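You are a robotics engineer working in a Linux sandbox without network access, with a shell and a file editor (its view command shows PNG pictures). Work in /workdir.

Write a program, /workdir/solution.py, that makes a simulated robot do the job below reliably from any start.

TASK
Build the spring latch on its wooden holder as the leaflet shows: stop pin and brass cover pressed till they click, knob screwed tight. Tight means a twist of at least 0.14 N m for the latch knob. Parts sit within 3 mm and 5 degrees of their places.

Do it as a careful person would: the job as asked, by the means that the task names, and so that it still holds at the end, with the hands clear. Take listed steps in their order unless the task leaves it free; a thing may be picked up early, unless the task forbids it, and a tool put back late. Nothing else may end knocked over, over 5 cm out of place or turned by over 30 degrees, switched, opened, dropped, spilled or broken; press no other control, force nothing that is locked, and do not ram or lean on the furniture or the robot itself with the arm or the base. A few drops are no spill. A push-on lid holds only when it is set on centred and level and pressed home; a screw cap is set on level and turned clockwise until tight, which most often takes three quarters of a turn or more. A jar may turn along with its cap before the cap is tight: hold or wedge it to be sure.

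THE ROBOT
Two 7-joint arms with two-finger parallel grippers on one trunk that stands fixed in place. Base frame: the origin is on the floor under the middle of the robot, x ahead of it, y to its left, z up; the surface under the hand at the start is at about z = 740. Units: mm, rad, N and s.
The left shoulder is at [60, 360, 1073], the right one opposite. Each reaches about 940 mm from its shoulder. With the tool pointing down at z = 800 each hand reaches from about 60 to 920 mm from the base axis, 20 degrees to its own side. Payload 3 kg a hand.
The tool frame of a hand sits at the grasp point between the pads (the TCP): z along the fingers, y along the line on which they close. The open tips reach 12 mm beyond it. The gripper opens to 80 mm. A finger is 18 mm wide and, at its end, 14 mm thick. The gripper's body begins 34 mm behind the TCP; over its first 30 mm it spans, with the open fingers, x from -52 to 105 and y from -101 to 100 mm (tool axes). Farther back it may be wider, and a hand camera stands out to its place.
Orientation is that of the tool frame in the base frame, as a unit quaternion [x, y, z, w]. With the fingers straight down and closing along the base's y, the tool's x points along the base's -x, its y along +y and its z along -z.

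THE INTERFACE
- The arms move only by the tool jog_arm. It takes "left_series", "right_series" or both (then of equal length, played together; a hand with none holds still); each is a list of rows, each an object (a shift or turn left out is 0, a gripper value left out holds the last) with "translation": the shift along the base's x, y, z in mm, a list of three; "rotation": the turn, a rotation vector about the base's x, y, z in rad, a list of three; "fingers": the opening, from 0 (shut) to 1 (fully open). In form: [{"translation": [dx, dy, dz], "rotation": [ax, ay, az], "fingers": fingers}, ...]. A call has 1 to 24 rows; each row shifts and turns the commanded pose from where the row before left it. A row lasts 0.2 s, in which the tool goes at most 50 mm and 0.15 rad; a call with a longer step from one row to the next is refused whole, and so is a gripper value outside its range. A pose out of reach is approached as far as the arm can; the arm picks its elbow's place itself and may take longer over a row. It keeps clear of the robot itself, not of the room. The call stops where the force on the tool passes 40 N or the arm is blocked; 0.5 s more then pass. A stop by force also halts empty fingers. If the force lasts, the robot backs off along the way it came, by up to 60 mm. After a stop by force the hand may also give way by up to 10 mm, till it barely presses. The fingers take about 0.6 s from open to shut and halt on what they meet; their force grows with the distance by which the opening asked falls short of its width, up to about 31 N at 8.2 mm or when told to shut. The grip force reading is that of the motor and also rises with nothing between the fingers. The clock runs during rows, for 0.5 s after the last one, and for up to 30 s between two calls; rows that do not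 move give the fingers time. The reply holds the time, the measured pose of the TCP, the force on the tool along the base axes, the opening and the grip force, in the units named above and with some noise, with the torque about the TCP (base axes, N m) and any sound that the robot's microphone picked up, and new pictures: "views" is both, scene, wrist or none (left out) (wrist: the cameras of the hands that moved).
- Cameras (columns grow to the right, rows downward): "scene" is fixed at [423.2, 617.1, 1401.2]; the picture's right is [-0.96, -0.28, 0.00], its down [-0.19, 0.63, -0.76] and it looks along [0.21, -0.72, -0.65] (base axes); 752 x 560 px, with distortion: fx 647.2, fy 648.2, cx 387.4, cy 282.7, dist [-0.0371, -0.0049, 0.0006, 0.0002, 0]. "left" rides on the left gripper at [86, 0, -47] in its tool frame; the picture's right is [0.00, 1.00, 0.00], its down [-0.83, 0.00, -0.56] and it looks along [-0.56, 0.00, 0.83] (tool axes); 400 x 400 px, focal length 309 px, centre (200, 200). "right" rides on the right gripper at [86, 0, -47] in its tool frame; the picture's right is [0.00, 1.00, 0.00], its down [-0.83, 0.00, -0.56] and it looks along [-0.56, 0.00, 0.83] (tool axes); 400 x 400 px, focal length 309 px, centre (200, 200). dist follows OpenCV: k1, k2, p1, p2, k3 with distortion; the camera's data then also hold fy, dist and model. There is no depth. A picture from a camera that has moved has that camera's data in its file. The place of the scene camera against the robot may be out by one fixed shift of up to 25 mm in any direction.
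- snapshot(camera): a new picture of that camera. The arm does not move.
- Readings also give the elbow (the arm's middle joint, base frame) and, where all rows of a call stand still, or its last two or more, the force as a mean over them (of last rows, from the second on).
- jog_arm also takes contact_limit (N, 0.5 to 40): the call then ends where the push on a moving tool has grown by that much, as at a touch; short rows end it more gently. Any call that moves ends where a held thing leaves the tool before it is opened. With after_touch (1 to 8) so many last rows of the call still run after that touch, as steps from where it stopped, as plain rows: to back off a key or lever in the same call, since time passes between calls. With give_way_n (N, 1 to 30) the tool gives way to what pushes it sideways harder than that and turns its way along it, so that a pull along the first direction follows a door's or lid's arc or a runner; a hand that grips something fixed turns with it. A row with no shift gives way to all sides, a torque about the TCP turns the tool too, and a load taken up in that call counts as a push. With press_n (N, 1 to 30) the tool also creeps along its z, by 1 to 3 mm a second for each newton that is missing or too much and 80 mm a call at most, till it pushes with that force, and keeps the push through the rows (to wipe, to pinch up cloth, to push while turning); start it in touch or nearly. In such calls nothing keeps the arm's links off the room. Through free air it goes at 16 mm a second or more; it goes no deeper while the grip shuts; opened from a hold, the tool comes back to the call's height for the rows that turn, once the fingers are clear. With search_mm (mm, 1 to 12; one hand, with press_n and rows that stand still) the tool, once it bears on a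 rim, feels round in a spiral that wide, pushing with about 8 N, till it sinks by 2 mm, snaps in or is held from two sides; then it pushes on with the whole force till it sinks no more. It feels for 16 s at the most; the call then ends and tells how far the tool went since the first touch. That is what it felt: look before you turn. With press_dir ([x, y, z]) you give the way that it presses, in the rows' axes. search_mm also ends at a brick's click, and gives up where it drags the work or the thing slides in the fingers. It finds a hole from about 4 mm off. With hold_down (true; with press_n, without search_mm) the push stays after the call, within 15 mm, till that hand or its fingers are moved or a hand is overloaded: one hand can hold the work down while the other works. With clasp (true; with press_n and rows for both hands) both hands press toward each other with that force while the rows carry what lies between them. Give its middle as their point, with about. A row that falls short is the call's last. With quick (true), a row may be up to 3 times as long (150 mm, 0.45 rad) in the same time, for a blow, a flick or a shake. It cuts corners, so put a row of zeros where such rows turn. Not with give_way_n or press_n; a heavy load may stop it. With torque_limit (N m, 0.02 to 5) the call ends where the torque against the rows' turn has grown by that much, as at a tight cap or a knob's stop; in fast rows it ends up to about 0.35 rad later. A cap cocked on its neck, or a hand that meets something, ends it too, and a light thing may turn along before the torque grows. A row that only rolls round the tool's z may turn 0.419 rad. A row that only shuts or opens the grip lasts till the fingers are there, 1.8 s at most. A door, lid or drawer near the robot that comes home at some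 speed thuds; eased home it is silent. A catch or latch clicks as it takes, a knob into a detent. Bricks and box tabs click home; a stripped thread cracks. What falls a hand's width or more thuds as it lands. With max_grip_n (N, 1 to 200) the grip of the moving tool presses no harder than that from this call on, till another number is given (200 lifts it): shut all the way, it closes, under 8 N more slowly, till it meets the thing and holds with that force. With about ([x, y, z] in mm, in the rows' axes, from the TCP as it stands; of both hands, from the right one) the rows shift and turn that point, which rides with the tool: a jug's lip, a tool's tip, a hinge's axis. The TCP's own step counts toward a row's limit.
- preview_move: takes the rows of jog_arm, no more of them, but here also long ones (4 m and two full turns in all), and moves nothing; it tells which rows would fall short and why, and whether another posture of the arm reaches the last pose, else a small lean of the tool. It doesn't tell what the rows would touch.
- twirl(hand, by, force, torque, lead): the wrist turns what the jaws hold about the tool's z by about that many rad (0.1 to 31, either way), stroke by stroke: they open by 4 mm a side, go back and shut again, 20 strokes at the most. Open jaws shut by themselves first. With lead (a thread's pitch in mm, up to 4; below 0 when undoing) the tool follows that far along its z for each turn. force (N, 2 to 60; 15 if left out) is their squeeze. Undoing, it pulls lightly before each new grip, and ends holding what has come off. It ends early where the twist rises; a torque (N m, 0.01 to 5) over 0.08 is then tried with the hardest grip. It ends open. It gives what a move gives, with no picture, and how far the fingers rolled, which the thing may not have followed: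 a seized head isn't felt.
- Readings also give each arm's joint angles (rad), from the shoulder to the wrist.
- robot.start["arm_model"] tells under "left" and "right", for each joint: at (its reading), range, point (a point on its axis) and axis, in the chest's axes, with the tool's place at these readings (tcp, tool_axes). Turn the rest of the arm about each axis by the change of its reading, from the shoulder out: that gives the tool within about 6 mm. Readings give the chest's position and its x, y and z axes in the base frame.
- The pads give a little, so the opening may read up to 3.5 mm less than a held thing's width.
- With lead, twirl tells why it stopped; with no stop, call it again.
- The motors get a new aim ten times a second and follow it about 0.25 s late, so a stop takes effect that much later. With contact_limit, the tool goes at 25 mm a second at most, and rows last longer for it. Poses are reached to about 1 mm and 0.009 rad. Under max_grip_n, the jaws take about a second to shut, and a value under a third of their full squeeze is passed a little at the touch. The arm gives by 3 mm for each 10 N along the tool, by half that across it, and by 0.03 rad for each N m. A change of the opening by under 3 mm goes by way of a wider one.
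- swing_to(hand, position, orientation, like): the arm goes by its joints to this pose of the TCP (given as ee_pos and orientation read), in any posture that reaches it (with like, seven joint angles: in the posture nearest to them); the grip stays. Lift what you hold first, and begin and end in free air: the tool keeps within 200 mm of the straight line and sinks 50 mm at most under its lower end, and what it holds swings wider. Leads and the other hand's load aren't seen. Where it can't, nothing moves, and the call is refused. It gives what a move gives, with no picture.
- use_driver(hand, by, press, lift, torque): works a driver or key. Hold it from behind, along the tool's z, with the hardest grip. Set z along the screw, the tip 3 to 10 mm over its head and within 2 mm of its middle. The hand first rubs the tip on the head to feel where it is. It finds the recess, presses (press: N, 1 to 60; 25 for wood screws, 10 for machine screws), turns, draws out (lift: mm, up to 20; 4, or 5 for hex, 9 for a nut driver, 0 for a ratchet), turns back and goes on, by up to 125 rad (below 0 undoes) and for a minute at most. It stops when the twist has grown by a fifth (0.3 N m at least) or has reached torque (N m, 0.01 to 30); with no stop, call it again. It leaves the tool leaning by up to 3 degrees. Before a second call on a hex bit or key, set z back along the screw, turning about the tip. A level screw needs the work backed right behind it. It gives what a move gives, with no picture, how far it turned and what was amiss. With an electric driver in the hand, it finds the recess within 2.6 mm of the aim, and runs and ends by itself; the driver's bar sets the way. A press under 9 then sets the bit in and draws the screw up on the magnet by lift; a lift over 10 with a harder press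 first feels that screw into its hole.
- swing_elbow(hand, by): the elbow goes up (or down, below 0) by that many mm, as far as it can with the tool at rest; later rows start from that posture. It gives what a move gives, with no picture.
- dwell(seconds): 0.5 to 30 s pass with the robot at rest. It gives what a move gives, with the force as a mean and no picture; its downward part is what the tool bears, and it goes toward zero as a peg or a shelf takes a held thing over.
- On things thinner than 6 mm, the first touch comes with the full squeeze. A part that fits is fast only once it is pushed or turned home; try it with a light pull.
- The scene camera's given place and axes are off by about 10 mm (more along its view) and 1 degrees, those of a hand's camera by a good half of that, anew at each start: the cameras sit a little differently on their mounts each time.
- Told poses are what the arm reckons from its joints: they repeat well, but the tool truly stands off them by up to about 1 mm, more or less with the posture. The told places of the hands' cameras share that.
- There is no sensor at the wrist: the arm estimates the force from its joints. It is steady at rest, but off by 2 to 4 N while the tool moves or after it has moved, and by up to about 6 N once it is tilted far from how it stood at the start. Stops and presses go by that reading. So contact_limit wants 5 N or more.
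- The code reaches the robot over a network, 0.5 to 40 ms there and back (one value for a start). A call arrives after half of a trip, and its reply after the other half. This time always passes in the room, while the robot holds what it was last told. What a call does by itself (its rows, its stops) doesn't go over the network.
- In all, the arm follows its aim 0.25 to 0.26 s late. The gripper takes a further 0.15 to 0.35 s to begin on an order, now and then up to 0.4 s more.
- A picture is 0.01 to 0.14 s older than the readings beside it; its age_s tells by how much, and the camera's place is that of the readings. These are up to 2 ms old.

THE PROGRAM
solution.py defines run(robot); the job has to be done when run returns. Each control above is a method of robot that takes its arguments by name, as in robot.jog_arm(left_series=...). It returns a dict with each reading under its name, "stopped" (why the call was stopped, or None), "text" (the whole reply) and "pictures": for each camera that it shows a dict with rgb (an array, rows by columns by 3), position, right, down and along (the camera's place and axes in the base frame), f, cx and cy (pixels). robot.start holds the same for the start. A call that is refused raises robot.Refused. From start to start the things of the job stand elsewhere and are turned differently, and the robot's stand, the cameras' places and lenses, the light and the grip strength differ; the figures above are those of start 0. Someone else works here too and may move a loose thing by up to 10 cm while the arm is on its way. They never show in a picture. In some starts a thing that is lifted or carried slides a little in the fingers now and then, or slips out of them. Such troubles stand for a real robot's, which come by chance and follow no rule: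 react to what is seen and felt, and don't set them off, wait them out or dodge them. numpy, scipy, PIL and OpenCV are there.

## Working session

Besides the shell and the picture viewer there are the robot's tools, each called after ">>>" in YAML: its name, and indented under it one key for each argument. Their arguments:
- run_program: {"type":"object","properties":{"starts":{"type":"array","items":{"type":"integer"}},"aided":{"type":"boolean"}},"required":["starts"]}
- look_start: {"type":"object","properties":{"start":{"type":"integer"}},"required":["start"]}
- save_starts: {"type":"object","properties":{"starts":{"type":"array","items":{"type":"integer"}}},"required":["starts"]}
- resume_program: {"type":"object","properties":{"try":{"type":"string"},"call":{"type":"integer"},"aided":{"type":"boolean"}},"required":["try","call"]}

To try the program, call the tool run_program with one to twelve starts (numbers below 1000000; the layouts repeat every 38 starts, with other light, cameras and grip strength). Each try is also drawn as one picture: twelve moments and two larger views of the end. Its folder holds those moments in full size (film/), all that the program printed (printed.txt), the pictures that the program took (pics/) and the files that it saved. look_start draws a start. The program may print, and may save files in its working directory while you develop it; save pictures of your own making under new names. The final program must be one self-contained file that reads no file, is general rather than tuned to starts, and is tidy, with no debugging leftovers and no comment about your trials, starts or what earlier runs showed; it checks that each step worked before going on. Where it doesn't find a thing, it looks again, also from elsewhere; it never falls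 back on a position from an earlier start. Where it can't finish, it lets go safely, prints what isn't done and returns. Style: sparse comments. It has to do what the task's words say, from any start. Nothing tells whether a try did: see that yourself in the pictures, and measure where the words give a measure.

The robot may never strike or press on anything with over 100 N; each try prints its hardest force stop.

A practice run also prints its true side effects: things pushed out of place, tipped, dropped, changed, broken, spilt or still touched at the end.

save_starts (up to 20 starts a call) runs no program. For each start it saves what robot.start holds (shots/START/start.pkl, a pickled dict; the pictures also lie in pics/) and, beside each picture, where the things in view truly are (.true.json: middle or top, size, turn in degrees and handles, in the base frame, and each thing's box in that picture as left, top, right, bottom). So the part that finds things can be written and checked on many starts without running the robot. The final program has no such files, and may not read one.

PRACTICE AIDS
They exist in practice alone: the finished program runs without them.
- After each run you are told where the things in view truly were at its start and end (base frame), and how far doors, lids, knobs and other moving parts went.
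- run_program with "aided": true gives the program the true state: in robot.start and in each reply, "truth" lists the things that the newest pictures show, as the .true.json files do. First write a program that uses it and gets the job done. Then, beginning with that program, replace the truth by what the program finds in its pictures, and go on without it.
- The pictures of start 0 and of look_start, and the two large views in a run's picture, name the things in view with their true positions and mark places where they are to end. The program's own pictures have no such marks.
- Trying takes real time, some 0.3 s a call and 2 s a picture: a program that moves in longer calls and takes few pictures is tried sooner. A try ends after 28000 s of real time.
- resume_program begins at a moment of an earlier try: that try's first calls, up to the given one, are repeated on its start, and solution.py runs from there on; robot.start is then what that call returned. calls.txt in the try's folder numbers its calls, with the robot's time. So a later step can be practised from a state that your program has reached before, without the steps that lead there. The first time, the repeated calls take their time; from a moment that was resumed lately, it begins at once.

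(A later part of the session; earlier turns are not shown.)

```bash
cd /workdir; cat src/g_job.py
```

```text
# ---------------------------------------------------------------- handling

class Hands(Bench):
    """Taking things and setting them down."""

    def holds(self, thing, pose, **limits):
        return Holds(self.table, self.arms, thing, pose, **limits)

    def choose(self, here, goal):
        for plan in here.plans(goal)[:8]:
            self.make_way(plan.arm)
            there = self.table.route(plan.arm, plan.arm.pose, plan.take)
            on = self.table.route(plan.arm, plan.take, goal.way[-1] @ plan.leave, here.thing, inv(plan.grip))
            if there and on and plan.arm.reaches(there + on + [plan.leave]):
                return plan
        return None

    def take(self, thing, plan):
        """Grips and lifts the thing; False if it turns out to lie otherwise than planned."""
        arm, views, others = plan.arm, [], self.others(thing)
        thing.pose = planned = plan.take @ inv(plan.grip @ plan.skew)
        self.go(arm, self.table.raised(move(z=65) @ plan.take))
        arm.open(plan.opening)
        for height in (25, 0):
            views.append(arm.look())
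            thing.pose = fit(thing.shape, thing.pose, views, (5, 5, 0.1, 0.03, 0.03, 8), (8, 5, 3, 2), others)
            if rate(thing.kind, thing.pose, views[-1], others)[0] < 0.45:
                thing.sure = False
                return False
            turned = best_variant(thing.kind, [(view, thing.pose) for view in views], others)
            if turned or norm(thing.pose[:3, 3] - planned[:3, 3]) > 6:
                thing.pose = variants(thing.kind, thing.pose)[turned]
                return False
            take = thing.pose @ plan.grip @ plan.skew
            take[2, 3] = plan.take[2, 3]
            if height:
                self.doubt(views)
                arm.follow([move(z=max(height, arm.pose[2, 3] - take[2, 3] - 25)) @ take, move(z=height) @ take], 20)
        arm.settle(move(z=25) @ take, 0.6)
        if arm.feel(take):
            if arm.pose[2, 3] > take[2, 3] + 3:
                raise Setback(f"the fingers met something over the {thing.kind.name}")
            arm.rise(1.5)
        askew = plan.skew.trace() < 3.999
        if askew:
            arm.shut(10)
        arm.shut()
        if abs(arm.width - plan.width) > 3:
            arm.open(plan.opening)
            thing.sure = False
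            raise Setback(f"the {thing.kind.name} wasn't gripped well")
        arm.load, arm.grip_width, arm.taken_at, arm.in_hand = thing, arm.width, thing.pose, inv(arm.pose) @ thing.pose
        arm.in_hand[1, 3] = inv(plan.grip)[1, 3]
        if askew:
            arm.in_hand = inv(plan.grip)
        arm.as_seen = self.fit_load(arm, arm.look(), arm.in_hand)
        thing.known = False
        arm.rise(10, 4)
        arm.follow([self.table.raised(arm.pose, thing, arm.in_hand)])
        return True

    @staticmethod
    def fit_load(arm, view, in_hand):
        return inv(view.tool) @ fit(arm.load.shape, view.tool @ in_hand, [view], (1, 0.5, 1, 0.5, 3, 1), (6, 4, 3, 2), axes=view.tool)

    def see_load(self, arm, view):
        """Follows the load's sliding in the fingers, by how its picture has changed since it was gripped."""
        thing = arm.load
        slides = np.vstack([shifted(turn(y=a), x=(6, 1.5), z=(7.5, 1.5)) for a in range(-16, 17, 4)]) @ arm.as_seen
        score, _ = view.match(thing.shape, view.tool @ slides, 3, thing.kind.material)
        options = [arm.as_seen] + [self.fit_load(arm, view, start) for start in (arm.as_seen, slides[score.argmax()])]
        best = options[np.argmax([support(thing.shape, view.tool @ option, view)[0] - handicap
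                                  for option, handicap in zip(options, (0, 0.04, 0.1))])]
        arm.in_hand, arm.as_seen = best @ inv(arm.as_seen) @ arm.in_hand, best
        thing.pose = view.tool @ arm.in_hand

    def see_work(self, view, base):
        """Refits the holder with all that is on it, then the thing that the next part goes onto."""
        def refit(thing, start, spread):
            others = self.others(thing)
            pose = fit(thing.shape, start, [view], spread, (6, 4, 3, 2), others)
            share, length = support(thing.shape, pose, view, others)
            return pose if share > 0.5 and length > 40 else thing.pose

        if base.placed:
            change = refit(self.holder, self.holder.pose, (1.5, 1.5, 0.5, 0.01, 0.01, 0.5)) @ inv(self.holder.pose)
            for thing in self.table.things:
                if thing.placed:
                    thing.pose = change @ thing.pose
        if base is not self.holder:
            start = slid(base.shape, base.pose, view, self.others(base), 8) if base.kind is BAR else base.pose
            base.pose = refit(base, start, (1, 1, 0.02, 0.01, 0.01, 0.5))

    def hover(self, arm, base, place, heights):
        """Brings the load over its place on the base by sight; returns the tool's pose for that place."""
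        self.go(arm, move(z=heights[0]) @ base.pose @ place @ inv(arm.in_hand))
        for height in heights[1:] + heights[-1:]:
            view = arm.look()
            self.see_load(arm, view)
            self.see_work(view, base)
            leave = base.pose @ place @ inv(arm.in_hand)
            arm.follow([move(z=height) @ leave], 12)
        arm.settle(move(z=heights[-1]) @ leave)
        return leave

    def lower(self, arm, leave, rim=2.2):
        """Lowers the load into its place, feeling round if it stays on a rim; tells how far above the place it ends."""
        arm.feel(move(z=-1.5) @ leave, 2)
        if arm.pose[2, 3] > leave[2, 3] + rim:
            arm.press(9, search_mm=2)
        return arm.pose[2, 3] - leave[2, 3]

    def release(self, arm):
        thing = arm.load
        thing.pose = arm.pose @ arm.in_hand
        arm.open(arm.grip_width + 6)
        arm.rise(30, 10)

    def put_down(self, arm, pose):
        """Sets the load down at a pose on the table."""
        thing = arm.load
        self.go(arm, move(z=20) @ pose @ inv(arm.in_hand))
        self.see_load(arm, arm.look())
        leave = pose @ inv(arm.in_hand)
        arm.feel(move(z=max(-1.5, TABLE - lowest(hand(arm.width), leave))) @ leave, 2.5, 6)
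        self.release(arm)
        thing.pose, thing.sure = pose, not thing.kind.round or thing.kind is SPRING

    def stages(self, thing):
        """Poses to which the thing can be moved, to be out of the way or to be gripped anew."""
        kind, board = thing.kind, self.kit[0]
        rests = kind.rests[:1]
        if kind in (PIN, KNOB):
            rests = kind.rests[1:-1] + [kind.resting(turn(y=105))] + rests
        if kind is KNOB and board.sure and norm(thing.pose[:2, 3] - (board.pose @ SOCKET)[:2, 3]) > 10:
            yield board.pose @ SOCKET
        yield from self.table.spots(thing, rests, [(WORK_ROOM, self.holder.pose)])

    def plan_shift(self, here, goal):
        options = []
        for pose in self.stages(here.thing) if here.possible else ():
            there = self.holds(here.thing, pose)
            if here.plans(there, 0):
                onward = not goal or there.plans(goal, 0)
                options.insert(0 if onward else len(options), there)
                if onward:
                    break
        return next(filter(None, (self.choose(here, there) for there in options[:4])), None)

    def shift(self, thing, goal=None, skew=False):
        """Moves the thing to a free spot: if possible, one from which it can be brought to the goal."""
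        plan = self.plan_shift(self.holds(thing, thing.pose, skew=skew), goal)
        if not plan:
            return False
        if self.take(thing, plan):
            arm, board, pose = plan.arm, self.kit[0], plan.leave @ inv(plan.grip)
            if lowest(thing.shape, pose) < TABLE + 5:
                self.put_down(arm, pose)
            else:
                place = inv(board.pose) @ pose
                if self.lower(arm, self.hover(arm, board, place, (30, 10)), 3) > 3:
                    raise Setback("the knob didn't go into its board")
                self.release(arm)
                thing.pose, thing.known = board.pose @ place, True
        return True

    def bring(self, thing, base, place, **limits):
        """Takes the thing so that it can go to its place on the base; returns the arm and the place as it suits the grip."""
        for _ in range(10):
            if not thing.sure:
                self.search(thing)
            elif thing.kind in (PIN, KNOB) and thing.pose[2, 2] < 0.99 and not thing.known:
                self.inspect(thing)
                continue
            pose = base.pose @ place
            goal = self.holds(thing, pose, **limits)
            plan = self.choose(self.holds(thing, thing.pose), goal)
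            if plan:
                fitting = inv(base.pose) @ plan.leave @ inv(plan.grip)
                if self.take(thing, plan):
                    return plan.arm, fitting
            elif not thing.known:
                self.inspect(thing)
            elif not goal.possible:
                if not self.clear(thing, pose, **limits):
                    break
            elif not (self.shift(thing, goal) or self.clear(thing, thing.pose) or self.shift(thing, goal, skew=True)
                      or self.clear(thing, thing.pose, skew=True)):
                break
        raise Setback(f"the {thing.kind.name} couldn't be taken")

    def clear(self, thing, pose, **limits):
        """Sees to a loose thing that keeps the hands from holding the thing at this pose; False if there is none."""
        def distance(other):
            return min(gap(thing.shape, offset @ pose, other.shape, other.pose, 150) for offset in (np.eye(4), *limits.get("way", ())))

        near = sorted((t for t in self.table.loose(thing) if distance(t) < 150), key=distance)[:4]
        for group in itertools.chain([()], *(itertools.combinations(near, n) for n in (1, 2, 4))):
            if Holds(self.table.without(group), self.arms, thing, pose, **limits).possible:
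                for other in group:
                    if not other.sure:
                        self.search(other)
                    elif not other.known:
                        self.inspect(other)
                    elif not (self.shift(other) or self.shift(other, skew=True)):
                        continue
                    return True
                if not group:
                    break
        return False


# ---------------------------------------------------------------- the job

class Job(Hands):
    def verify(self, arm, thing, base, place):
        """Looks whether the thing sits in its place, from a second side if in doubt."""
        thing.pose, thing.placed = base.pose @ place, True
        views = [arm.look()]
        while True:
            self.see_work(views[-1], base)
            thing.pose, others = base.pose @ place, self.others(thing)
            seen = fit(thing.shape, thing.pose, views, (1, 1, 1, 2, 2, 2), (6, 4, 3, 2), others)
            shown, off = support(thing.shape, seen, views[-1], others)[0] > 0.4, inv(thing.pose) @ seen
            if shown and norm(off[:3, 3]) < 3 and norm(rotvec(off)) < 5:
                return
            if len(views) > 2:
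                thing.pose, thing.sure, thing.placed = seen, shown, False
                raise Setback(f"the {thing.kind.name} doesn't sit in its place")
            views.append(self.look_at(thing.centre, 110, unlike=views))

    def insert(self, thing, base, place, clear):
        arm, place = self.bring(thing, base, place)
        for _ in range(3):
            if self.lower(arm, self.hover(arm, base, place, (clear + 25, clear + 3))) < 2.5:
                self.release(arm)
                return self.verify(arm, thing, base, place)
        raise Setback(f"the {thing.kind.name} didn't go in")

    def lay_spring(self, spring, plate):
        """Its coils hide where it ends, so it is felt against the left posts before it goes down past the stop."""
        arm, place = self.bring(spring, plate, move(-9.5, 0, 15.7))
        along = plate.pose[:3, 0]
        leave = move(*-7.5 * along) @ self.hover(arm, plate, move(7.5) @ place, (45, 20))
        if arm.feel(move(*7.5 * along) @ move(z=5) @ leave, 2, 5):
            arm.rise(1.5)
        if not arm.feel(move(*-16 * along) @ arm.pose, 1.5, 6):
            raise Setback("the spring didn't meet the posts")
        posts = (arm.pose[:3, 3] - leave[:3, 3]) @ along
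        for back in (1.2, 0.4, 2):
            there = move(*(posts + back) * along) @ leave
            arm.settle(move(z=5) @ there)
            arm.feel(move(z=-1.5) @ there, 2)
            if arm.pose[2, 3] < leave[2, 3] + 2.2:
                self.release(arm)
                return self.verify(arm, spring, plate, place)
            arm.follow([move(z=6) @ there])
        raise Setback("the spring didn't go in")

    def slide_bar(self, bar, plate):
        way = [move(*plate.pose[:3, 0] * d) for d in (40, 80, 130)]
        arm, place = self.bring(bar, plate, BAR_PLACE, way=way)
        for y, z in ((0, 0), (0, 1.2), (0, -1.2), (1.2, 0), (-1.2, 0)):
            self.hover(arm, plate, move(130, y, z) @ place, (30, 0))
            tools = [plate.pose @ move(x, y, z) @ place @ inv(arm.in_hand) for x in (130, 100, 65, 30, 0)]
            if not any(arm.feel(tool, 4, 15) for tool in tools[1:]):
                arm.settle(plate.pose @ place @ inv(arm.in_hand), 0.7)
                self.release(arm)
                return self.verify(arm, bar, plate, place)
            if arm.feel(tools[0], 4, 25):
                self.release(arm)
                raise Stuck("the bar is jammed in the guides")
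        raise Setback("the bar doesn't slide in")

    def snap(self, arm, base, place, clear):
        """Presses the load into its place till it clicks."""
        thing = arm.load
        for _ in range(3):
            leave = self.hover(arm, base, place, (clear + 25, clear + 2))
            arm.heard = ""
            arm.feel(move(z=-1.5) @ leave, 2)
            arm.press(11)
            if not arm.clicked and arm.pose[2, 3] > leave[2, 3] + 4.6:
                arm.press(10, search_mm=2)
            for force in (17, 24):
                if not arm.clicked and arm.pose[2, 3] < leave[2, 3] + 4.6:
                    arm.press(force)
            if arm.clicked:
                arm.load, thing.pose, thing.placed = None, base.pose @ place, True
                arm.press(8)
                arm.open(arm.grip_width + 6)
                return arm.rise(30, 10)
        raise Setback(f"the {thing.kind.name} didn't click")

    def steady(self, arm, bar, plate):
        """Grips the bar by its free end, from the side away from the other hand, and brings it to its place."""
        holds = self.holds(bar, bar.pose, only=arm, keep_out=[(LEFT_SIDE, self.holder.pose)])
        plans = holds.plans(holds, 0)
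        if not plans:
            raise Setback("the bar's end is out of reach")
        grip, error = inv(bar.pose) @ plans[0].take, BAR_PLACE[0, 3] - (inv(plate.pose) @ bar.pose)[0, 3]
        self.travel(arm, bar.pose @ move(25, 0, 25) @ grip)
        arm.open(plans[0].opening)
        self.see_work(arm.look(), self.holder)
        arm.settle(move(z=15) @ bar.pose @ grip, 0.4)
        if arm.feel(bar.pose @ grip):
            raise Setback("the fingers met something over the bar")
        arm.shut()
        arm.anchored = True
        if abs(error) > 1:
            before = arm.pose[:3, 3]
            arm.feel(move(*error * bar.pose[:3, 0]) @ arm.pose, 2, 10)
            bar.pose = move(*(arm.pose[:3, 3] - before) * (1, 1, 0)) @ bar.pose

    def set_pin(self, pin, bar, plate):
        """The pin's hole overhangs the guide, so the other hand keeps the bar from being levered out."""
        left, right = self.arms
        while self.clear(bar, bar.pose, only=right, keep_out=[(LEFT_SIDE, self.holder.pose)]):
            pass
        _, place = self.bring(pin, bar, PIN_PLACE, only=left, keep_out=[(RIGHT_SIDE, self.holder.pose)])
        self.go(left, move(z=40) @ bar.pose @ place @ inv(left.in_hand))
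        self.see_work(left.look(), bar)
        self.steady(right, bar, plate)
        self.snap(left, bar, place, 6.5)
        right.open(24)
        right.rise(30, 10)

    def set_cover(self, cover, plate):
        arm, place = self.bring(cover, plate, move(z=3))
        self.snap(arm, plate, place, 26)

    def start_thread(self, arm, plate, place):
        """Sets the knob on and turns it without letting go; it has caught if it sinks, or holds against a light pull."""
        leave = self.hover(arm, plate, place, (13, 12.5))
        free = arm.force[2]
        arm.feel(move(z=3) @ leave, 1.5, 6)
        if arm.pose[2, 3] > leave[2, 3] + 8.5:
            return False
        arm.press(6)
        touch = arm.pose
        arm.roll(-150, press_n=6, press_dir=[0, 0, -1])
        if arm.pose[2, 3] < touch[2, 3] - 0.25:
            return True
        for _ in range(7):
            arm.jog([{"translation": [0, 0, 1.5]}] + [STILL] * 3)
            if arm.force[2] < free - 3:
                arm.feel(move(z=touch[2, 3] - arm.pose[2, 3]) @ arm.pose, 1.5, 12)
                return True
        return False

    @staticmethod
    def tighten(arm, frame):
        """Grips the knob along the slot, which centres the bar, and turns it; it is tight if the twist stops that twice."""
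        tool = min((frame @ turn(z=a) @ DOWN for a in (90, -90)), key=lambda T: arm.strain(T) + arm.strain(T @ turn(z=70)))
        arm.follow(arm.sweep(arm.pose, tool))
        arm.settle(tool)
        arm.shut()
        tight = all("torque" in str(arm.jog([{"rotation": [0, 0, -0.04]}] * n, torque_limit=0.3)["stopped"]) for n in (22, 8))
        arm.open(42)
        return tight

    def screw(self, knob, bar, plate):
        way = [about((bar.pose @ KNOB_PLACE)[:3, 3], turn(z=-a)) for a in range(30, 151, 30)]
        arm, place = self.bring(knob, bar, KNOB_PLACE, way=way, upright=True)
        for _ in range(4):
            self.hover(arm, bar, place, (35,))
            through_slot = inv(plate.pose) @ bar.pose @ place
            through_slot[1, 3] /= 3
            if self.start_thread(arm, plate, through_slot):
                break
        else:
            raise Setback("the knob didn't catch its thread")
        arm.load, knob.pose, knob.placed = None, bar.pose @ place, True
        seat = move(*(plate.pose @ BAR_PLACE @ KNOB_PLACE)[:2, 3], (knob.pose @ inv(arm.in_hand))[2, 3])
        rolled = 0
        for _ in range(10):
            try:
                over = move(z=max(0, 5.5 - rolled / 6.3)) @ seat
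                arm.open(42)
                arm.settle(over @ turn(z=yaw_of(arm.pose @ DOWN)) @ DOWN)
                reply = arm.note(self.robot.twirl(hand=arm.side, by=11, force=15, torque=0.08, lead=1))
                rolled += reply["fingers rolled"]
                over[2, 3] = arm.pose[2, 3]
                if (rolled > 30 or reply["stopped"]) and self.tighten(arm, over @ turn(z=yaw_of(plate.pose))):
                    return arm.rise(30, 10)
            except Setback:
                continue
        raise Stuck("the knob doesn't get tight")

    def steps(self):
        _, plate, cover, bar, knob, first, second, pin, spring = self.kit
        return {
            "finding the parts": self.get_bearings,
            "plate": lambda: self.insert(plate, self.holder, move(z=18.2), 9),
            "left guide": lambda: self.insert(first, plate, move(-42, 0, 16), 16),
            "right guide": lambda: self.insert(second, plate, move(42, 0, 16), 16),
            "spring": lambda: self.lay_spring(spring, plate),
            "bar": lambda: self.slide_bar(bar, plate),
            "stop pin": lambda: self.set_pin(pin, bar, plate),
            "cover": lambda: self.set_cover(cover, plate),
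            "knob": lambda: self.screw(knob, bar, plate),
        }

    def attempt(self, step):
        for _ in range(7):
            try:
                return step()
            except (Setback, self.robot.Refused) as trouble:
                reason = str(trouble)
                self.recover()
        raise Stuck(reason)

    def recover(self):
        """Frees both hands and lifts them clear; a load goes back to where it was taken from."""
        for arm in sorted(self.arms, key=lambda a: bool(a.load)):
            for _ in range(3):
                with suppress(Setback, self.robot.Refused):
                    if arm.anchored:
                        arm.open(24)
                    arm.follow([self.table.raised(arm.pose, arm.load, arm.in_hand)], 10)
                    if arm.load:
                        self.put_down(arm, arm.taken_at)
                    break


def run(robot):
    job = Job(robot)
    to_do = job.steps()
    try:
        for name, step in list(to_do.items()):
            job.attempt(step)
            del to_do[name]
    except Stuck as reason:
        job.recover()
        print(f"Stopped: {reason}. Not done: {', '.join(to_do)}.")
    for arm in job.arms:
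        with suppress(Setback, robot.Refused):
            job.park(arm)
```

```bash
cd /workdir; cat src/c_vision.py
```

```text
# ---------------------------------------------------------------- seeing

MOUNT = move(86, 0, -47) @ turn(y=-34.22) @ turn(z=90)
LYING = (20, 20, 0.3, 0.3, 0.3, 20)


def ramp(value, low, high):
    return np.clip((value - low) / (high - low), 0, 1)


def blur(image, sigma):
    return cv2.GaussianBlur(image, (0, 0), sigma)


def disc(size):
    return cv2.getStructuringElement(cv2.MORPH_ELLIPSE, (2 * int(size / 2) + 1,) * 2)


def sample(image, uv, how=cv2.INTER_LINEAR):
    uv = uv.astype(np.float32)
    return cv2.remap(image, uv[..., 0], uv[..., 1], how, borderMode=cv2.BORDER_REPLICATE)


class Camera:
    """What is learnt about a hand's camera: how it sits on the tool and how it shows the grey of the table."""

    def __init__(self):
        self.mount = MOUNT.copy()
        self.grey = np.full(3, 120, np.float32)


class View:
    def __init__(self, camera, picture, tool, width):
        self.camera, self.tool, self.width = camera, tool, width
        self.rgb = blur(picture["rgb"].astype(np.float32), 0.6)
        self.f, self.mid = picture["f"], np.array([picture["cx"], picture["cy"]]) - 0.5
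        self.size = np.array(self.rgb.shape[1::-1])
        self.maps = {}

    @property
    def pose(self):
        return self.tool @ self.camera.mount

    @property
    def scale(self):
        """About how many pixels a mm on the table takes up."""
        return self.f / (1.2 * (self.pose[2, 3] - TABLE))

    def pixels(self, P):
        return self.f * P[..., :2] / np.maximum(P[..., 2:], 1) + self.mid.astype(P.dtype)

    def within(self, uv, border=2):
        return ((uv > border) & (uv < self.size - 1 - border)).all(-1)

    def ground(self, uv):
        rays = np.c_[(uv - self.mid) / self.f, np.ones(len(uv))] @ self.pose[:3, :3].T
        return self.pose[:3, 3] + rays * (TABLE - self.pose[2, 3]) / np.minimum(rays[:, 2:], -1e-3)

    @cached_property
    def open_sight(self):
        """1 where the fingers don't block the view."""
        mask = np.ones(self.rgb.shape[:2], np.uint8)
        for solid in fingers(round(self.width, 1)).solids:
            uv = self.pixels(apply(inv(self.camera.mount), solid.reshape(-1, 3)))
            cv2.fillConvexPoly(mask, cv2.convexHull(np.round(uv).astype(np.int32)), 0)
        return cv2.erode(mask, np.ones((7, 7), np.uint8)).astype(np.float32)

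    def shows(self, P):
        uv = self.pixels(apply(inv(self.pose), P))
        return self.within(uv) & (sample(self.open_sight, uv[None])[0] > 0.5)

    @cached_property
    def gradient(self):
        """The strength of the edge at each pixel, from 0 to 1, and twice the angle of its normal."""
        image = np.log(self.rgb + 25)
        gx, gy = (cv2.Sobel(image, cv2.CV_32F, *d) / 8 for d in ((1, 0), (0, 1)))
        a, b = (gx * gx - gy * gy).mean(2), 2 * (gx * gy).mean(2)
        return np.hypot(a, b) ** 0.5, np.arctan2(b, a)

    def oriented(self, slack):
        """For eight directions of an edge: how well one within slack pixels runs that way."""
        if slack not in self.maps:
            strength, angle = self.gradient
            strength = ramp(strength, 0.008, 0.03) * ramp(strength / (cv2.dilate(strength, np.ones((3, 3))) + 1e-6), 0.6, 0.9)
            self.maps[slack] = np.stack([
                blur(cv2.dilate((strength * ramp(np.cos(angle - k * np.pi / 4), 0.6, 0.9)).astype(np.float32), disc(slack)), 0.4 * slack)
                for k in range(8)])
        return self.maps[slack]

    @cached_property
    def colours(self):
        """Brightness, redness and yellowness against the table's grey, as logarithms."""
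        r, g, b = cv2.split(np.log((blur(self.rgb, 0.7) + 8) / (self.camera.grey + 8)))
        return (r + g) / 2, r - g, g - b

    def material(self, name):
        """How much each pixel looks like that material, from 0 to 1."""
        if name not in self.maps:
            light, red, yellow = self.colours
            plain = ramp(red + yellow, 0.25, 0.16)

            def above_ground(image, scale):
                small = np.clip(128 + scale * image[::4, ::4], 0, 255).astype(np.uint8)
                ground = cv2.resize(cv2.medianBlur(small, 25), image.shape[::-1]).astype(np.float32)
                return image - (ground - 127.5) / scale

            def textured():
                fine = abs(light - blur(light, 0.4 + 0.7 * self.scale))
                return cv2.morphologyEx(ramp(blur(fine, 1.2 * self.scale), 0.006, 0.016), cv2.MORPH_OPEN, disc(13 * self.scale))

            self.maps[name] = {
                "brass": lambda: ramp(yellow, 0.33, 0.5) * ramp(red, 0.6, 0.45),
                "wood": lambda: ramp(red, 0.04, 0.08) * ramp(yellow, 0.06, 0.12) * ramp(yellow, 0.5, 0.35),
                "dark": lambda: ramp(light, -0.35, -0.6) * plain,
                "steel": lambda: ramp(above_ground(light, 100), 0.02, 0.2) * plain,
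                "nylon": lambda: plain * np.maximum(ramp(above_ground(light, 100), 0.1, 0.3) * ramp(red + yellow, -0.03, 0.02),
                                                    ramp(above_ground(red + yellow, 300), 0.02, 0.06)),
                "coils": lambda: textured() * ramp(blur(light, 2 * self.scale), -1.0, -0.8),
            }[name]().astype(np.float32)
        return self.maps[name]

    def edges(self, shape, pose, reach, others=()):
        """The shape's edge points (camera frame), how the picture's edges move with them, how far off these lie."""
        C = inv(self.pose) @ pose
        index, outline = shape.seen(inv(C)[:3, 3])
        P = apply(C, shape.points[index])
        keep = self.within(self.pixels(P), 3) & (P[:, 2] > 10)
        for other, at in others:
            back = inv(at) @ self.pose
            keep[keep] = ~other.hides(apply(back, P[keep]) if keep.any() else np.zeros((0, 3)), back[:3, 3], 0.5)
        index, outline, P = index[keep], outline[keep], P[keep]
        if not len(index):
            return P, P, np.zeros(0), np.zeros(0), np.zeros(0), outline
        uv = self.pixels(P)
        along = 10 * (self.pixels(P + 0.1 * shape.tangents[index] @ C[:3, :3].T) - uv)
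        span = norm(along, axis=1) * shape.length[index]
        along = unit(along)
        normal = along[:, ::-1] * (1, -1)
        steps = np.arange(-reach - 1, reach + 1.01, 0.5)
        line = uv[:, None] + steps[:, None] * normal[:, None]
        profile = sum(sample(self.rgb, line + k * along[:, None], cv2.INTER_CUBIC) for k in (-1.2, 0, 1.2)) / 3
        slope = norm(profile[:, 2:] - profile[:, :-2], axis=2) / np.sqrt(3)
        slope /= (profile.mean((1, 2))[:, None] + 60) / 180
        peak = (slope[:, 1:-1] >= slope[:, :-2]) & (slope[:, 1:-1] > slope[:, 2:])
        merit = peak * np.minimum(slope[:, 1:-1], 25) * np.exp(-0.5 * (steps[2:-2] / (0.6 * reach)) ** 2)
        i, j = np.arange(len(uv)), merit.argmax(1) + 1
        a, b, c = slope[i, j - 1], slope[i, j], slope[i, j + 1]
        found = merit.max(1) > 0
        offset = found * (steps[j + 1] + 0.25 * (a - c) / np.minimum(a - 2 * b + c, -1e-6))
        pull = self.f / P[:, 2:] * np.c_[normal, -(normal * P[:, :2]).sum(1) / P[:, 2]]
        return P, pull, offset, found * ramp(b, 2, 8), span, outline

    def blockers(self, others=()):
        return [(fingers(round(self.width, 1)), self.tool), *others]

    def match(self, shape, poses, slack, material=None):
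        """How well the picture bears out each of many poses, and which share of the shape is in view."""
        C = (inv(self.pose) @ poses).astype(np.float32)
        eye = unit(-np.einsum("nji,nj->ni", C[:, :3, :3], C[:, :3, 3]) - shape.centre)
        azimuth = np.round(np.degrees(np.arctan2(eye[:, 1], eye[:, 0])) / 15).astype(int) % 24
        elevation = np.round(np.degrees(np.arcsin(np.clip(eye[:, 2], -1, 1))) / 10).astype(int) + 9
        key, maps = azimuth * 19 + elevation, self.oriented(slack)
        score, share = np.zeros(len(poses)), np.zeros(len(poses))
        for k in np.unique(key):
            points, members = shape.template(int(k // 19 * 15), int(k % 19 * 10 - 90)), np.flatnonzero(key == k)
            for n in np.array_split(members, len(members) // 2000 + 1):
                uv = self.pixels(points @ C[n, :3, :3].transpose(0, 2, 1) + C[n, None, :3, 3])
                way = uv[:, 60:120] - uv[:, :60]
                way = np.round(np.arctan2(way[..., 0], -way[..., 1]) * 8 / np.pi).astype(int) % 8
                u, v = (np.clip(uv[..., i] + 0.5, 0, self.size[i] - 1).astype(int) for i in (0, 1))
                seen = self.within(uv) * (self.open_sight[v, u] if material else 1)

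                def mean(values, part):
                    return (values * seen[:, part]).sum(1) / np.maximum(seen[:, part].sum(1), 1)

                score[n], share[n] = mean(maps[way, v[:, :60], u[:, :60]], slice(60)), seen[:, :60].mean(1)
                if material:
                    stuff = self.material(material)[v[:, 120:], u[:, 120:]]
                    score[n] = (score[n] + mean(stuff[:, :30], slice(120, 150)) - mean(stuff[:, 30:], slice(150, 180))) / 2
        return score, share


def twist_rows(P, pull, frame):
    """How edge offsets change with a small shift (mm) and turn (degrees) in the axes of frame."""
    P, pull = apply(inv(frame), P), pull @ frame[:3, :3]
    return np.c_[pull, np.radians(np.cross(P, pull))]


def robust_step(rows, offsets, weights, reach, spread, drift):
    stiff = 1 / np.asarray(spread, float) ** 2
    step = np.zeros(len(stiff))
    for scale in (reach, reach / 2, reach / 3, reach / 4):
        w = weights / (1 + ((offsets - rows @ step) / scale) ** 2) ** 2
        step = np.linalg.solve((rows.T * w) @ rows + np.diag(stiff), (rows.T * w) @ offsets - stiff * drift)
    return step


def fit(shape, pose, views, spread=LYING, reaches=(5, 3, 2, 2), others=(), axes=np.eye(4)):
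    """Moves the pose onto the edges in the views; spread says how far it may be off along and about the axes."""
    drift = np.zeros(6)
    for reach in reaches:
        frame = axes.copy()
        frame[:3, 3] = apply(pose, shape.centre)
        found = [(view, view.edges(shape, pose, reach, view.blockers(others))) for view in views]
        rows = np.vstack([twist_rows(e[0], e[1], inv(view.pose) @ frame) for view, e in found])
        offsets, weights = (np.concatenate(c) for c in zip(*((e[2], e[3] * np.minimum(e[4] / 3, 1)) for _, e in found)))
        step = robust_step(rows, offsets, weights, reach, spread, drift)
        drift += step
        pose = frame @ nudge(step) @ inv(frame) @ pose
    return pose


def support(shape, pose, view, others=()):
    """The share of the shape's edges that the picture shows, and their length in pixels."""
    _, _, offset, strength, span, outline = view.edges(shape, pose, 2, view.blockers(others))
    weight = span * np.where(outline, 1, 0.5)
    return (weight * strength * ramp(abs(offset), 1.5, 0.7)).sum() / (weight.sum() + 1e-9), span.sum()


def slid(shape, pose, view, others, span):
    """The pose shifted along its own x to where the edges across that axis agree best with the view."""
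    def merit(x):
        _, pull, offset, strength, length, _ = view.edges(shape, pose @ move(x), 2, view.blockers(others))
        across = abs(unit(pull) @ (inv(view.pose) @ pose)[:3, 0])
        return (length * across * (strength * ramp(abs(offset), 2, 0.5) - 0.4)).sum() - 0.3 * abs(x)

    return pose @ move(max(np.arange(-span, span + 0.1, 0.5), key=merit))


def shifted(pose, **spans):
    """The pose shifted over a grid; each span is (half its width, its step)."""
    grid = np.meshgrid(*(np.arange(-spans[a][0], spans[a][0] + 1e-6, spans[a][1]) if a in spans else [0] for a in "xyz"))
    poses = np.tile(pose, (grid[0].size, 1, 1))
    poses[:, :3, 3] += np.stack([g.ravel() for g in grid], 1)
    return poses


def calibrate(camera, views, sights=(), holder=None, reaches=(6, 4, 3, 2, 2)):
    """Fits the camera's mount to the fingers in the views and, with sights of the holder, to that too."""
    for reach in reaches:
        rows, offsets, weights = [], [], []
        for view, on_holder in [(v, False) for v in views] + [(v, True) for v in sights]:
            thing = (HOLDER.shape, holder, reach, view.blockers()) if on_holder else (fingers(view.width), view.tool, reach)
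            P, pull, offset, strength, _, _ = view.edges(*thing)
            own = twist_rows(P, pull, inv(view.pose) @ holder) if on_holder else np.zeros((len(P), 6))
            rows.append(np.c_[-twist_rows(P, pull, np.eye(4)), own])
            offsets.append(offset)
            weights.append(strength if on_holder else strength / len(views))
        off = inv(MOUNT) @ camera.mount
        spread = (10, 10, 10) + ((0.6,) * 3 if sights else (0.02,) * 3) + (20, 20, 1, 0.05, 0.05, 20)
        step = robust_step(np.vstack(rows), np.concatenate(offsets), np.concatenate(weights), reach, spread,
                           np.r_[off[:3, 3], rotvec(off), np.zeros(6)])
        camera.mount = camera.mount @ nudge(step)
        holder = holder @ nudge(step[6:]) if sights else holder
    return holder


def find_mount(camera, views):
    """The fingers are what stays put in pictures taken from different places with the same opening."""
    view, hand = copy.copy(views[0]), fingers(views[0].width)
    view.maps = {5: np.min([v.oriented(5) for v in views if abs(v.width - view.width) < 1], 0)}
    tried = []
    for depth in range(-28, 32, 4):
        camera.mount = MOUNT @ move(z=depth)
        shifts = shifted(np.eye(4), x=(18, 1), y=(18, 1))
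        score, share = view.match(hand, view.pose @ shifts @ inv(camera.mount), 5)
        camera.mount = camera.mount @ inv(shifts[(score * np.minimum(share, 0.2)).argmax()])
        calibrate(camera, views, reaches=(8, 5, 3, 2))
        found = [v.edges(fingers(v.width), v.tool, 2) for v in views]
        tried.append((np.concatenate([e[3] * (abs(e[2]) < 1) for e in found]).mean(), camera.mount))
    quality, camera.mount = max(tried, key=lambda t: t[0])
    return quality


def find_grey(camera, views):
    spots = np.array([(x, y, TABLE) for x in range(540, 760, 4) for y in range(-150, 250, 4)], float)
    camera.grey = np.median(np.vstack([sample(v.rgb, v.pixels(apply(inv(v.pose), spots))[None])[0][v.shows(spots)]
                                       for v in views]), 0)


def rate(kind, pose, view, others=()):
    """How sure the view is of the thing at this pose (0 to 1), and how much that view counts."""
    edges, length = support(kind.shape, pose, view, others)
    if not length:
        return 0.0, 0.0
    plain, share = view.match(kind.shape, pose[None], 2)
    both, share = view.match(kind.shape, pose[None], 2, kind.material)
    trust = 0.2 if kind is SPRING else 0.5
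    return trust * edges + (1 - trust) * (2 * both[0] - plain[0]), length * share[0] ** 2


def guesses(kind, view, allowed, count):
    """The likeliest poses of the thing on the table in one view."""
    shape, eye = kind.shape, view.pose[:3, 3]
    slack = int(np.clip(5 * view.scale, 5, 11))
    stuff = blur(view.material(kind.material), slack / 2)
    around = cv2.blur(stuff, (int(shape.radius * slack * 0.6) + 20,) * 2)
    grid = shifted(move(*eye[:2], TABLE), x=(400, 4), y=(400, 4))[:, :3, 3]
    grid = grid[(norm(grid - eye, axis=1) < 1.75 * (eye[2] - TABLE)) & allowed(grid)]
    found = []
    for rest in kind.rests[:1] if kind is BAR else kind.rests:
        uv = view.pixels(apply(inv(view.pose), grid + apply(rest, shape.centre)))
        inside = np.flatnonzero(view.within(uv))
        if not len(inside):
            continue
        spots = grid[inside[(sample(stuff, uv[None, inside])[0] > 0.2) & (sample(around, uv[None, inside])[0] < 0.8)]]
        turns = np.array([turn(z=a) @ rest for a in kind.yaws(rest, min(300 / shape.radius, 15))
                          if a < 180 or len(variants(kind, rest)) == 1 or abs(rest[2, 2]) < 0.5])
        poses = np.repeat(turns[None], len(spots), 0)
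        poses[:, :, :3, 3] += spots[:, None]
        poses = poses.reshape(-1, 4, 4)
        score, share = view.match(shape, poses, slack, kind.material)
        score *= np.minimum(1, share / 0.7)
        for _ in range(count if len(poses) else 0):
            best = score.argmax()
            if score[best] > 0.33:
                found.append((score[best], poses[best]))
            score[norm(poses[:, :2, 3] - poses[best, :2, 3], axis=1) < max(12, shape.radius / 2)] = 0
    return [pose for _, pose in sorted(found, key=lambda f: -f[0])[:count + len(kind.rests) - 1]]


def variants(kind, pose):
    """The pose and those with the same outline."""
    turns = [np.eye(4), FLIP] if kind in (PLATE, COVER, BAR, BOARD) else [np.eye(4)]
    turns += [T @ turn(x=90) for T in turns] if kind is BAR else []
    return [pose @ T for T in turns]


def best_variant(kind, sightings, others=()):
    """Which of the variants the (view, pose) pairs bear out best."""
    found = np.array([[support(kind.shape, variant, view, others) for variant in variants(kind, pose)] for view, pose in sightings])
    return ((found[..., 0] - 0.4) * found[..., 1]).sum(0).argmax()


def look_for(kind, views, allowed, count=2):
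    """Places of the thing on the table as (certainty, pose), the surest first."""
    shape, found = kind.shape, []
    for view in views:
        for guess in guesses(kind, view, allowed, count):
            pose = fit(shape, guess, [view], (4, 4, 0.2, 0.03, 0.03, 10), (5, 3, 2))
            if rate(kind, pose, view)[0] < 0.35:
                continue
            witnesses = [v for v in views if v is view or v.shows(apply(pose, shape.corners)).mean() > 0.6]
            fitted = [(v, pose if v is view else fit(shape, pose, [v], (1.5, 1.5, 0.2, 0.03, 0.03, 1), (3, 2))) for v in witnesses]
            i = best_variant(kind, fitted)
            sure, weight = np.array([rate(kind, variants(kind, p)[i], v) for v, p in fitted]).T
            found.append((sure @ weight ** 2 / (weight @ weight + 1e-9), variants(kind, pose)[i]))
    kept = []
    for sure, pose in sorted(found, key=lambda f: -f[0]):
        if all(norm(apply(pose, shape.centre) - apply(p, shape.centre)) > max(11, shape.radius / 2) for _, p in kept):
            kept.append((sure, pose))
    return kept


def resolve(kind, centre, views, others=()):
    """The pose of a round thing near centre, however it leans, as (certainty, pose)."""
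    shape, found = kind.shape, []
    tilts = [kind.resting(turn(y=a)) for a in range(0, 91 if kind is SPRING else 181, 15)]
    poses = np.array([shifted(move(*centre[:2], TABLE) @ turn(z=a) @ rest, x=(12, 2), y=(12, 2))
                      for rest in tilts for a in kind.yaws(rest, 20)])
    score = sum(view.match(shape, poses.reshape(-1, 4, 4), 5, kind.material)[0] for view in views).reshape(poses.shape[:2])
    for k in np.argsort(-score.max(1))[:12]:
        pose = fit(shape, poses[k, score[k].argmax()], views, (3, 3, 0.7, 6, 6, 6), (6, 4, 3, 2), others)
        sure, weight = np.array([rate(kind, pose, view, others) for view in views]).T
        found.append((sure @ weight / (weight.sum() + 1e-9), pose))
    sure, pose = max(found, key=lambda f: f[0])
    axis = pose[:3, 0] if kind is SPRING else pose[:3, 2]
    tilt = np.degrees(-np.arcsin(axis[2]) if kind is SPRING else np.arccos(axis[2]))
    tilt = next((a for a in (0, 90, -90, 180) if abs(tilt - a) < 4), tilt)
    level = move(*apply(pose, shape.centre)[:2], TABLE) @ turn(z=np.degrees(np.arctan2(axis[1], axis[0])))
    return sure, level @ kind.resting(turn(y=tilt))


def seen_at(views, P, image):
    """The mean of image(view) at the points P over the views that show them; NaN where none does."""
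    flat, total, count = P.reshape(-1, 3), 0, 0
    for view in views:
        uv = view.pixels(apply(inv(view.pose), flat))
        u, v = np.clip(uv + 0.5, 0, view.size - 1).astype(int).T
        shown = view.within(uv) * view.open_sight[v, u]
        total, count = total + shown * image(view)[v, u], count + shown
    return np.where(count > 0, total / np.maximum(count, 1), np.nan).reshape(P.shape[:-1])


def find_tape(views):
    """The y of the yellow line that bounds the work place on the left."""
    ys = np.arange(100.0, 600, 2)
    P = np.array([[(x, y, TABLE) for x in range(520, 800, 5)] for y in ys])
    yellow = np.nan_to_num(seen_at(views, P, lambda v: v.material("brass"))).mean(1)
    yellow = np.convolve(yellow, np.ones(7) / 7, "same")
    return ys[yellow.argmax()] if yellow.max() > 0.4 else 450.0


def find_leaflet(views, tape):
    """The leaflet: a bright page that begins along a straight foot, to the right of the tape."""
    def best(poses, inside, outside):
        a, b = (seen_at(views, P @ poses[:, :3, :3].transpose(0, 2, 1) + poses[:, None, :3, 3], lambda v: v.colours[0])
                for P in (inside, outside))
        return poses[np.nan_to_num(np.clip(a - b, -0.1, 0.25)).sum(1).argmax()]

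    foot = np.c_[np.arange(-200, 201, 10), np.zeros((41, 2))]
    sides = np.array([(x, 0.51 * z, z) for x in (-1, 1) for z in range(6, 60, 6)])
    pose = best(np.vstack([shifted(move(870, tape - y, TABLE) @ turn(z=a), x=(170, 3))
                           for a in np.arange(-105, -74, 1.5) for y in range(200, 460, 40)]), foot + (0, 3, 7), foot - (0, 7, 0))
    return best(np.array([pose @ move(x, y) @ turn(z=a) for x in range(-81, 82, 3) for y in range(-12, 5, 2) for a in (-2, -1, 0, 1, 2)]),
                np.vstack([foot + (0, 2, 5), sides * (206, 1, 1)]), np.vstack([foot - (0, 3, 0), sides * (215, 1, 1)]))
```

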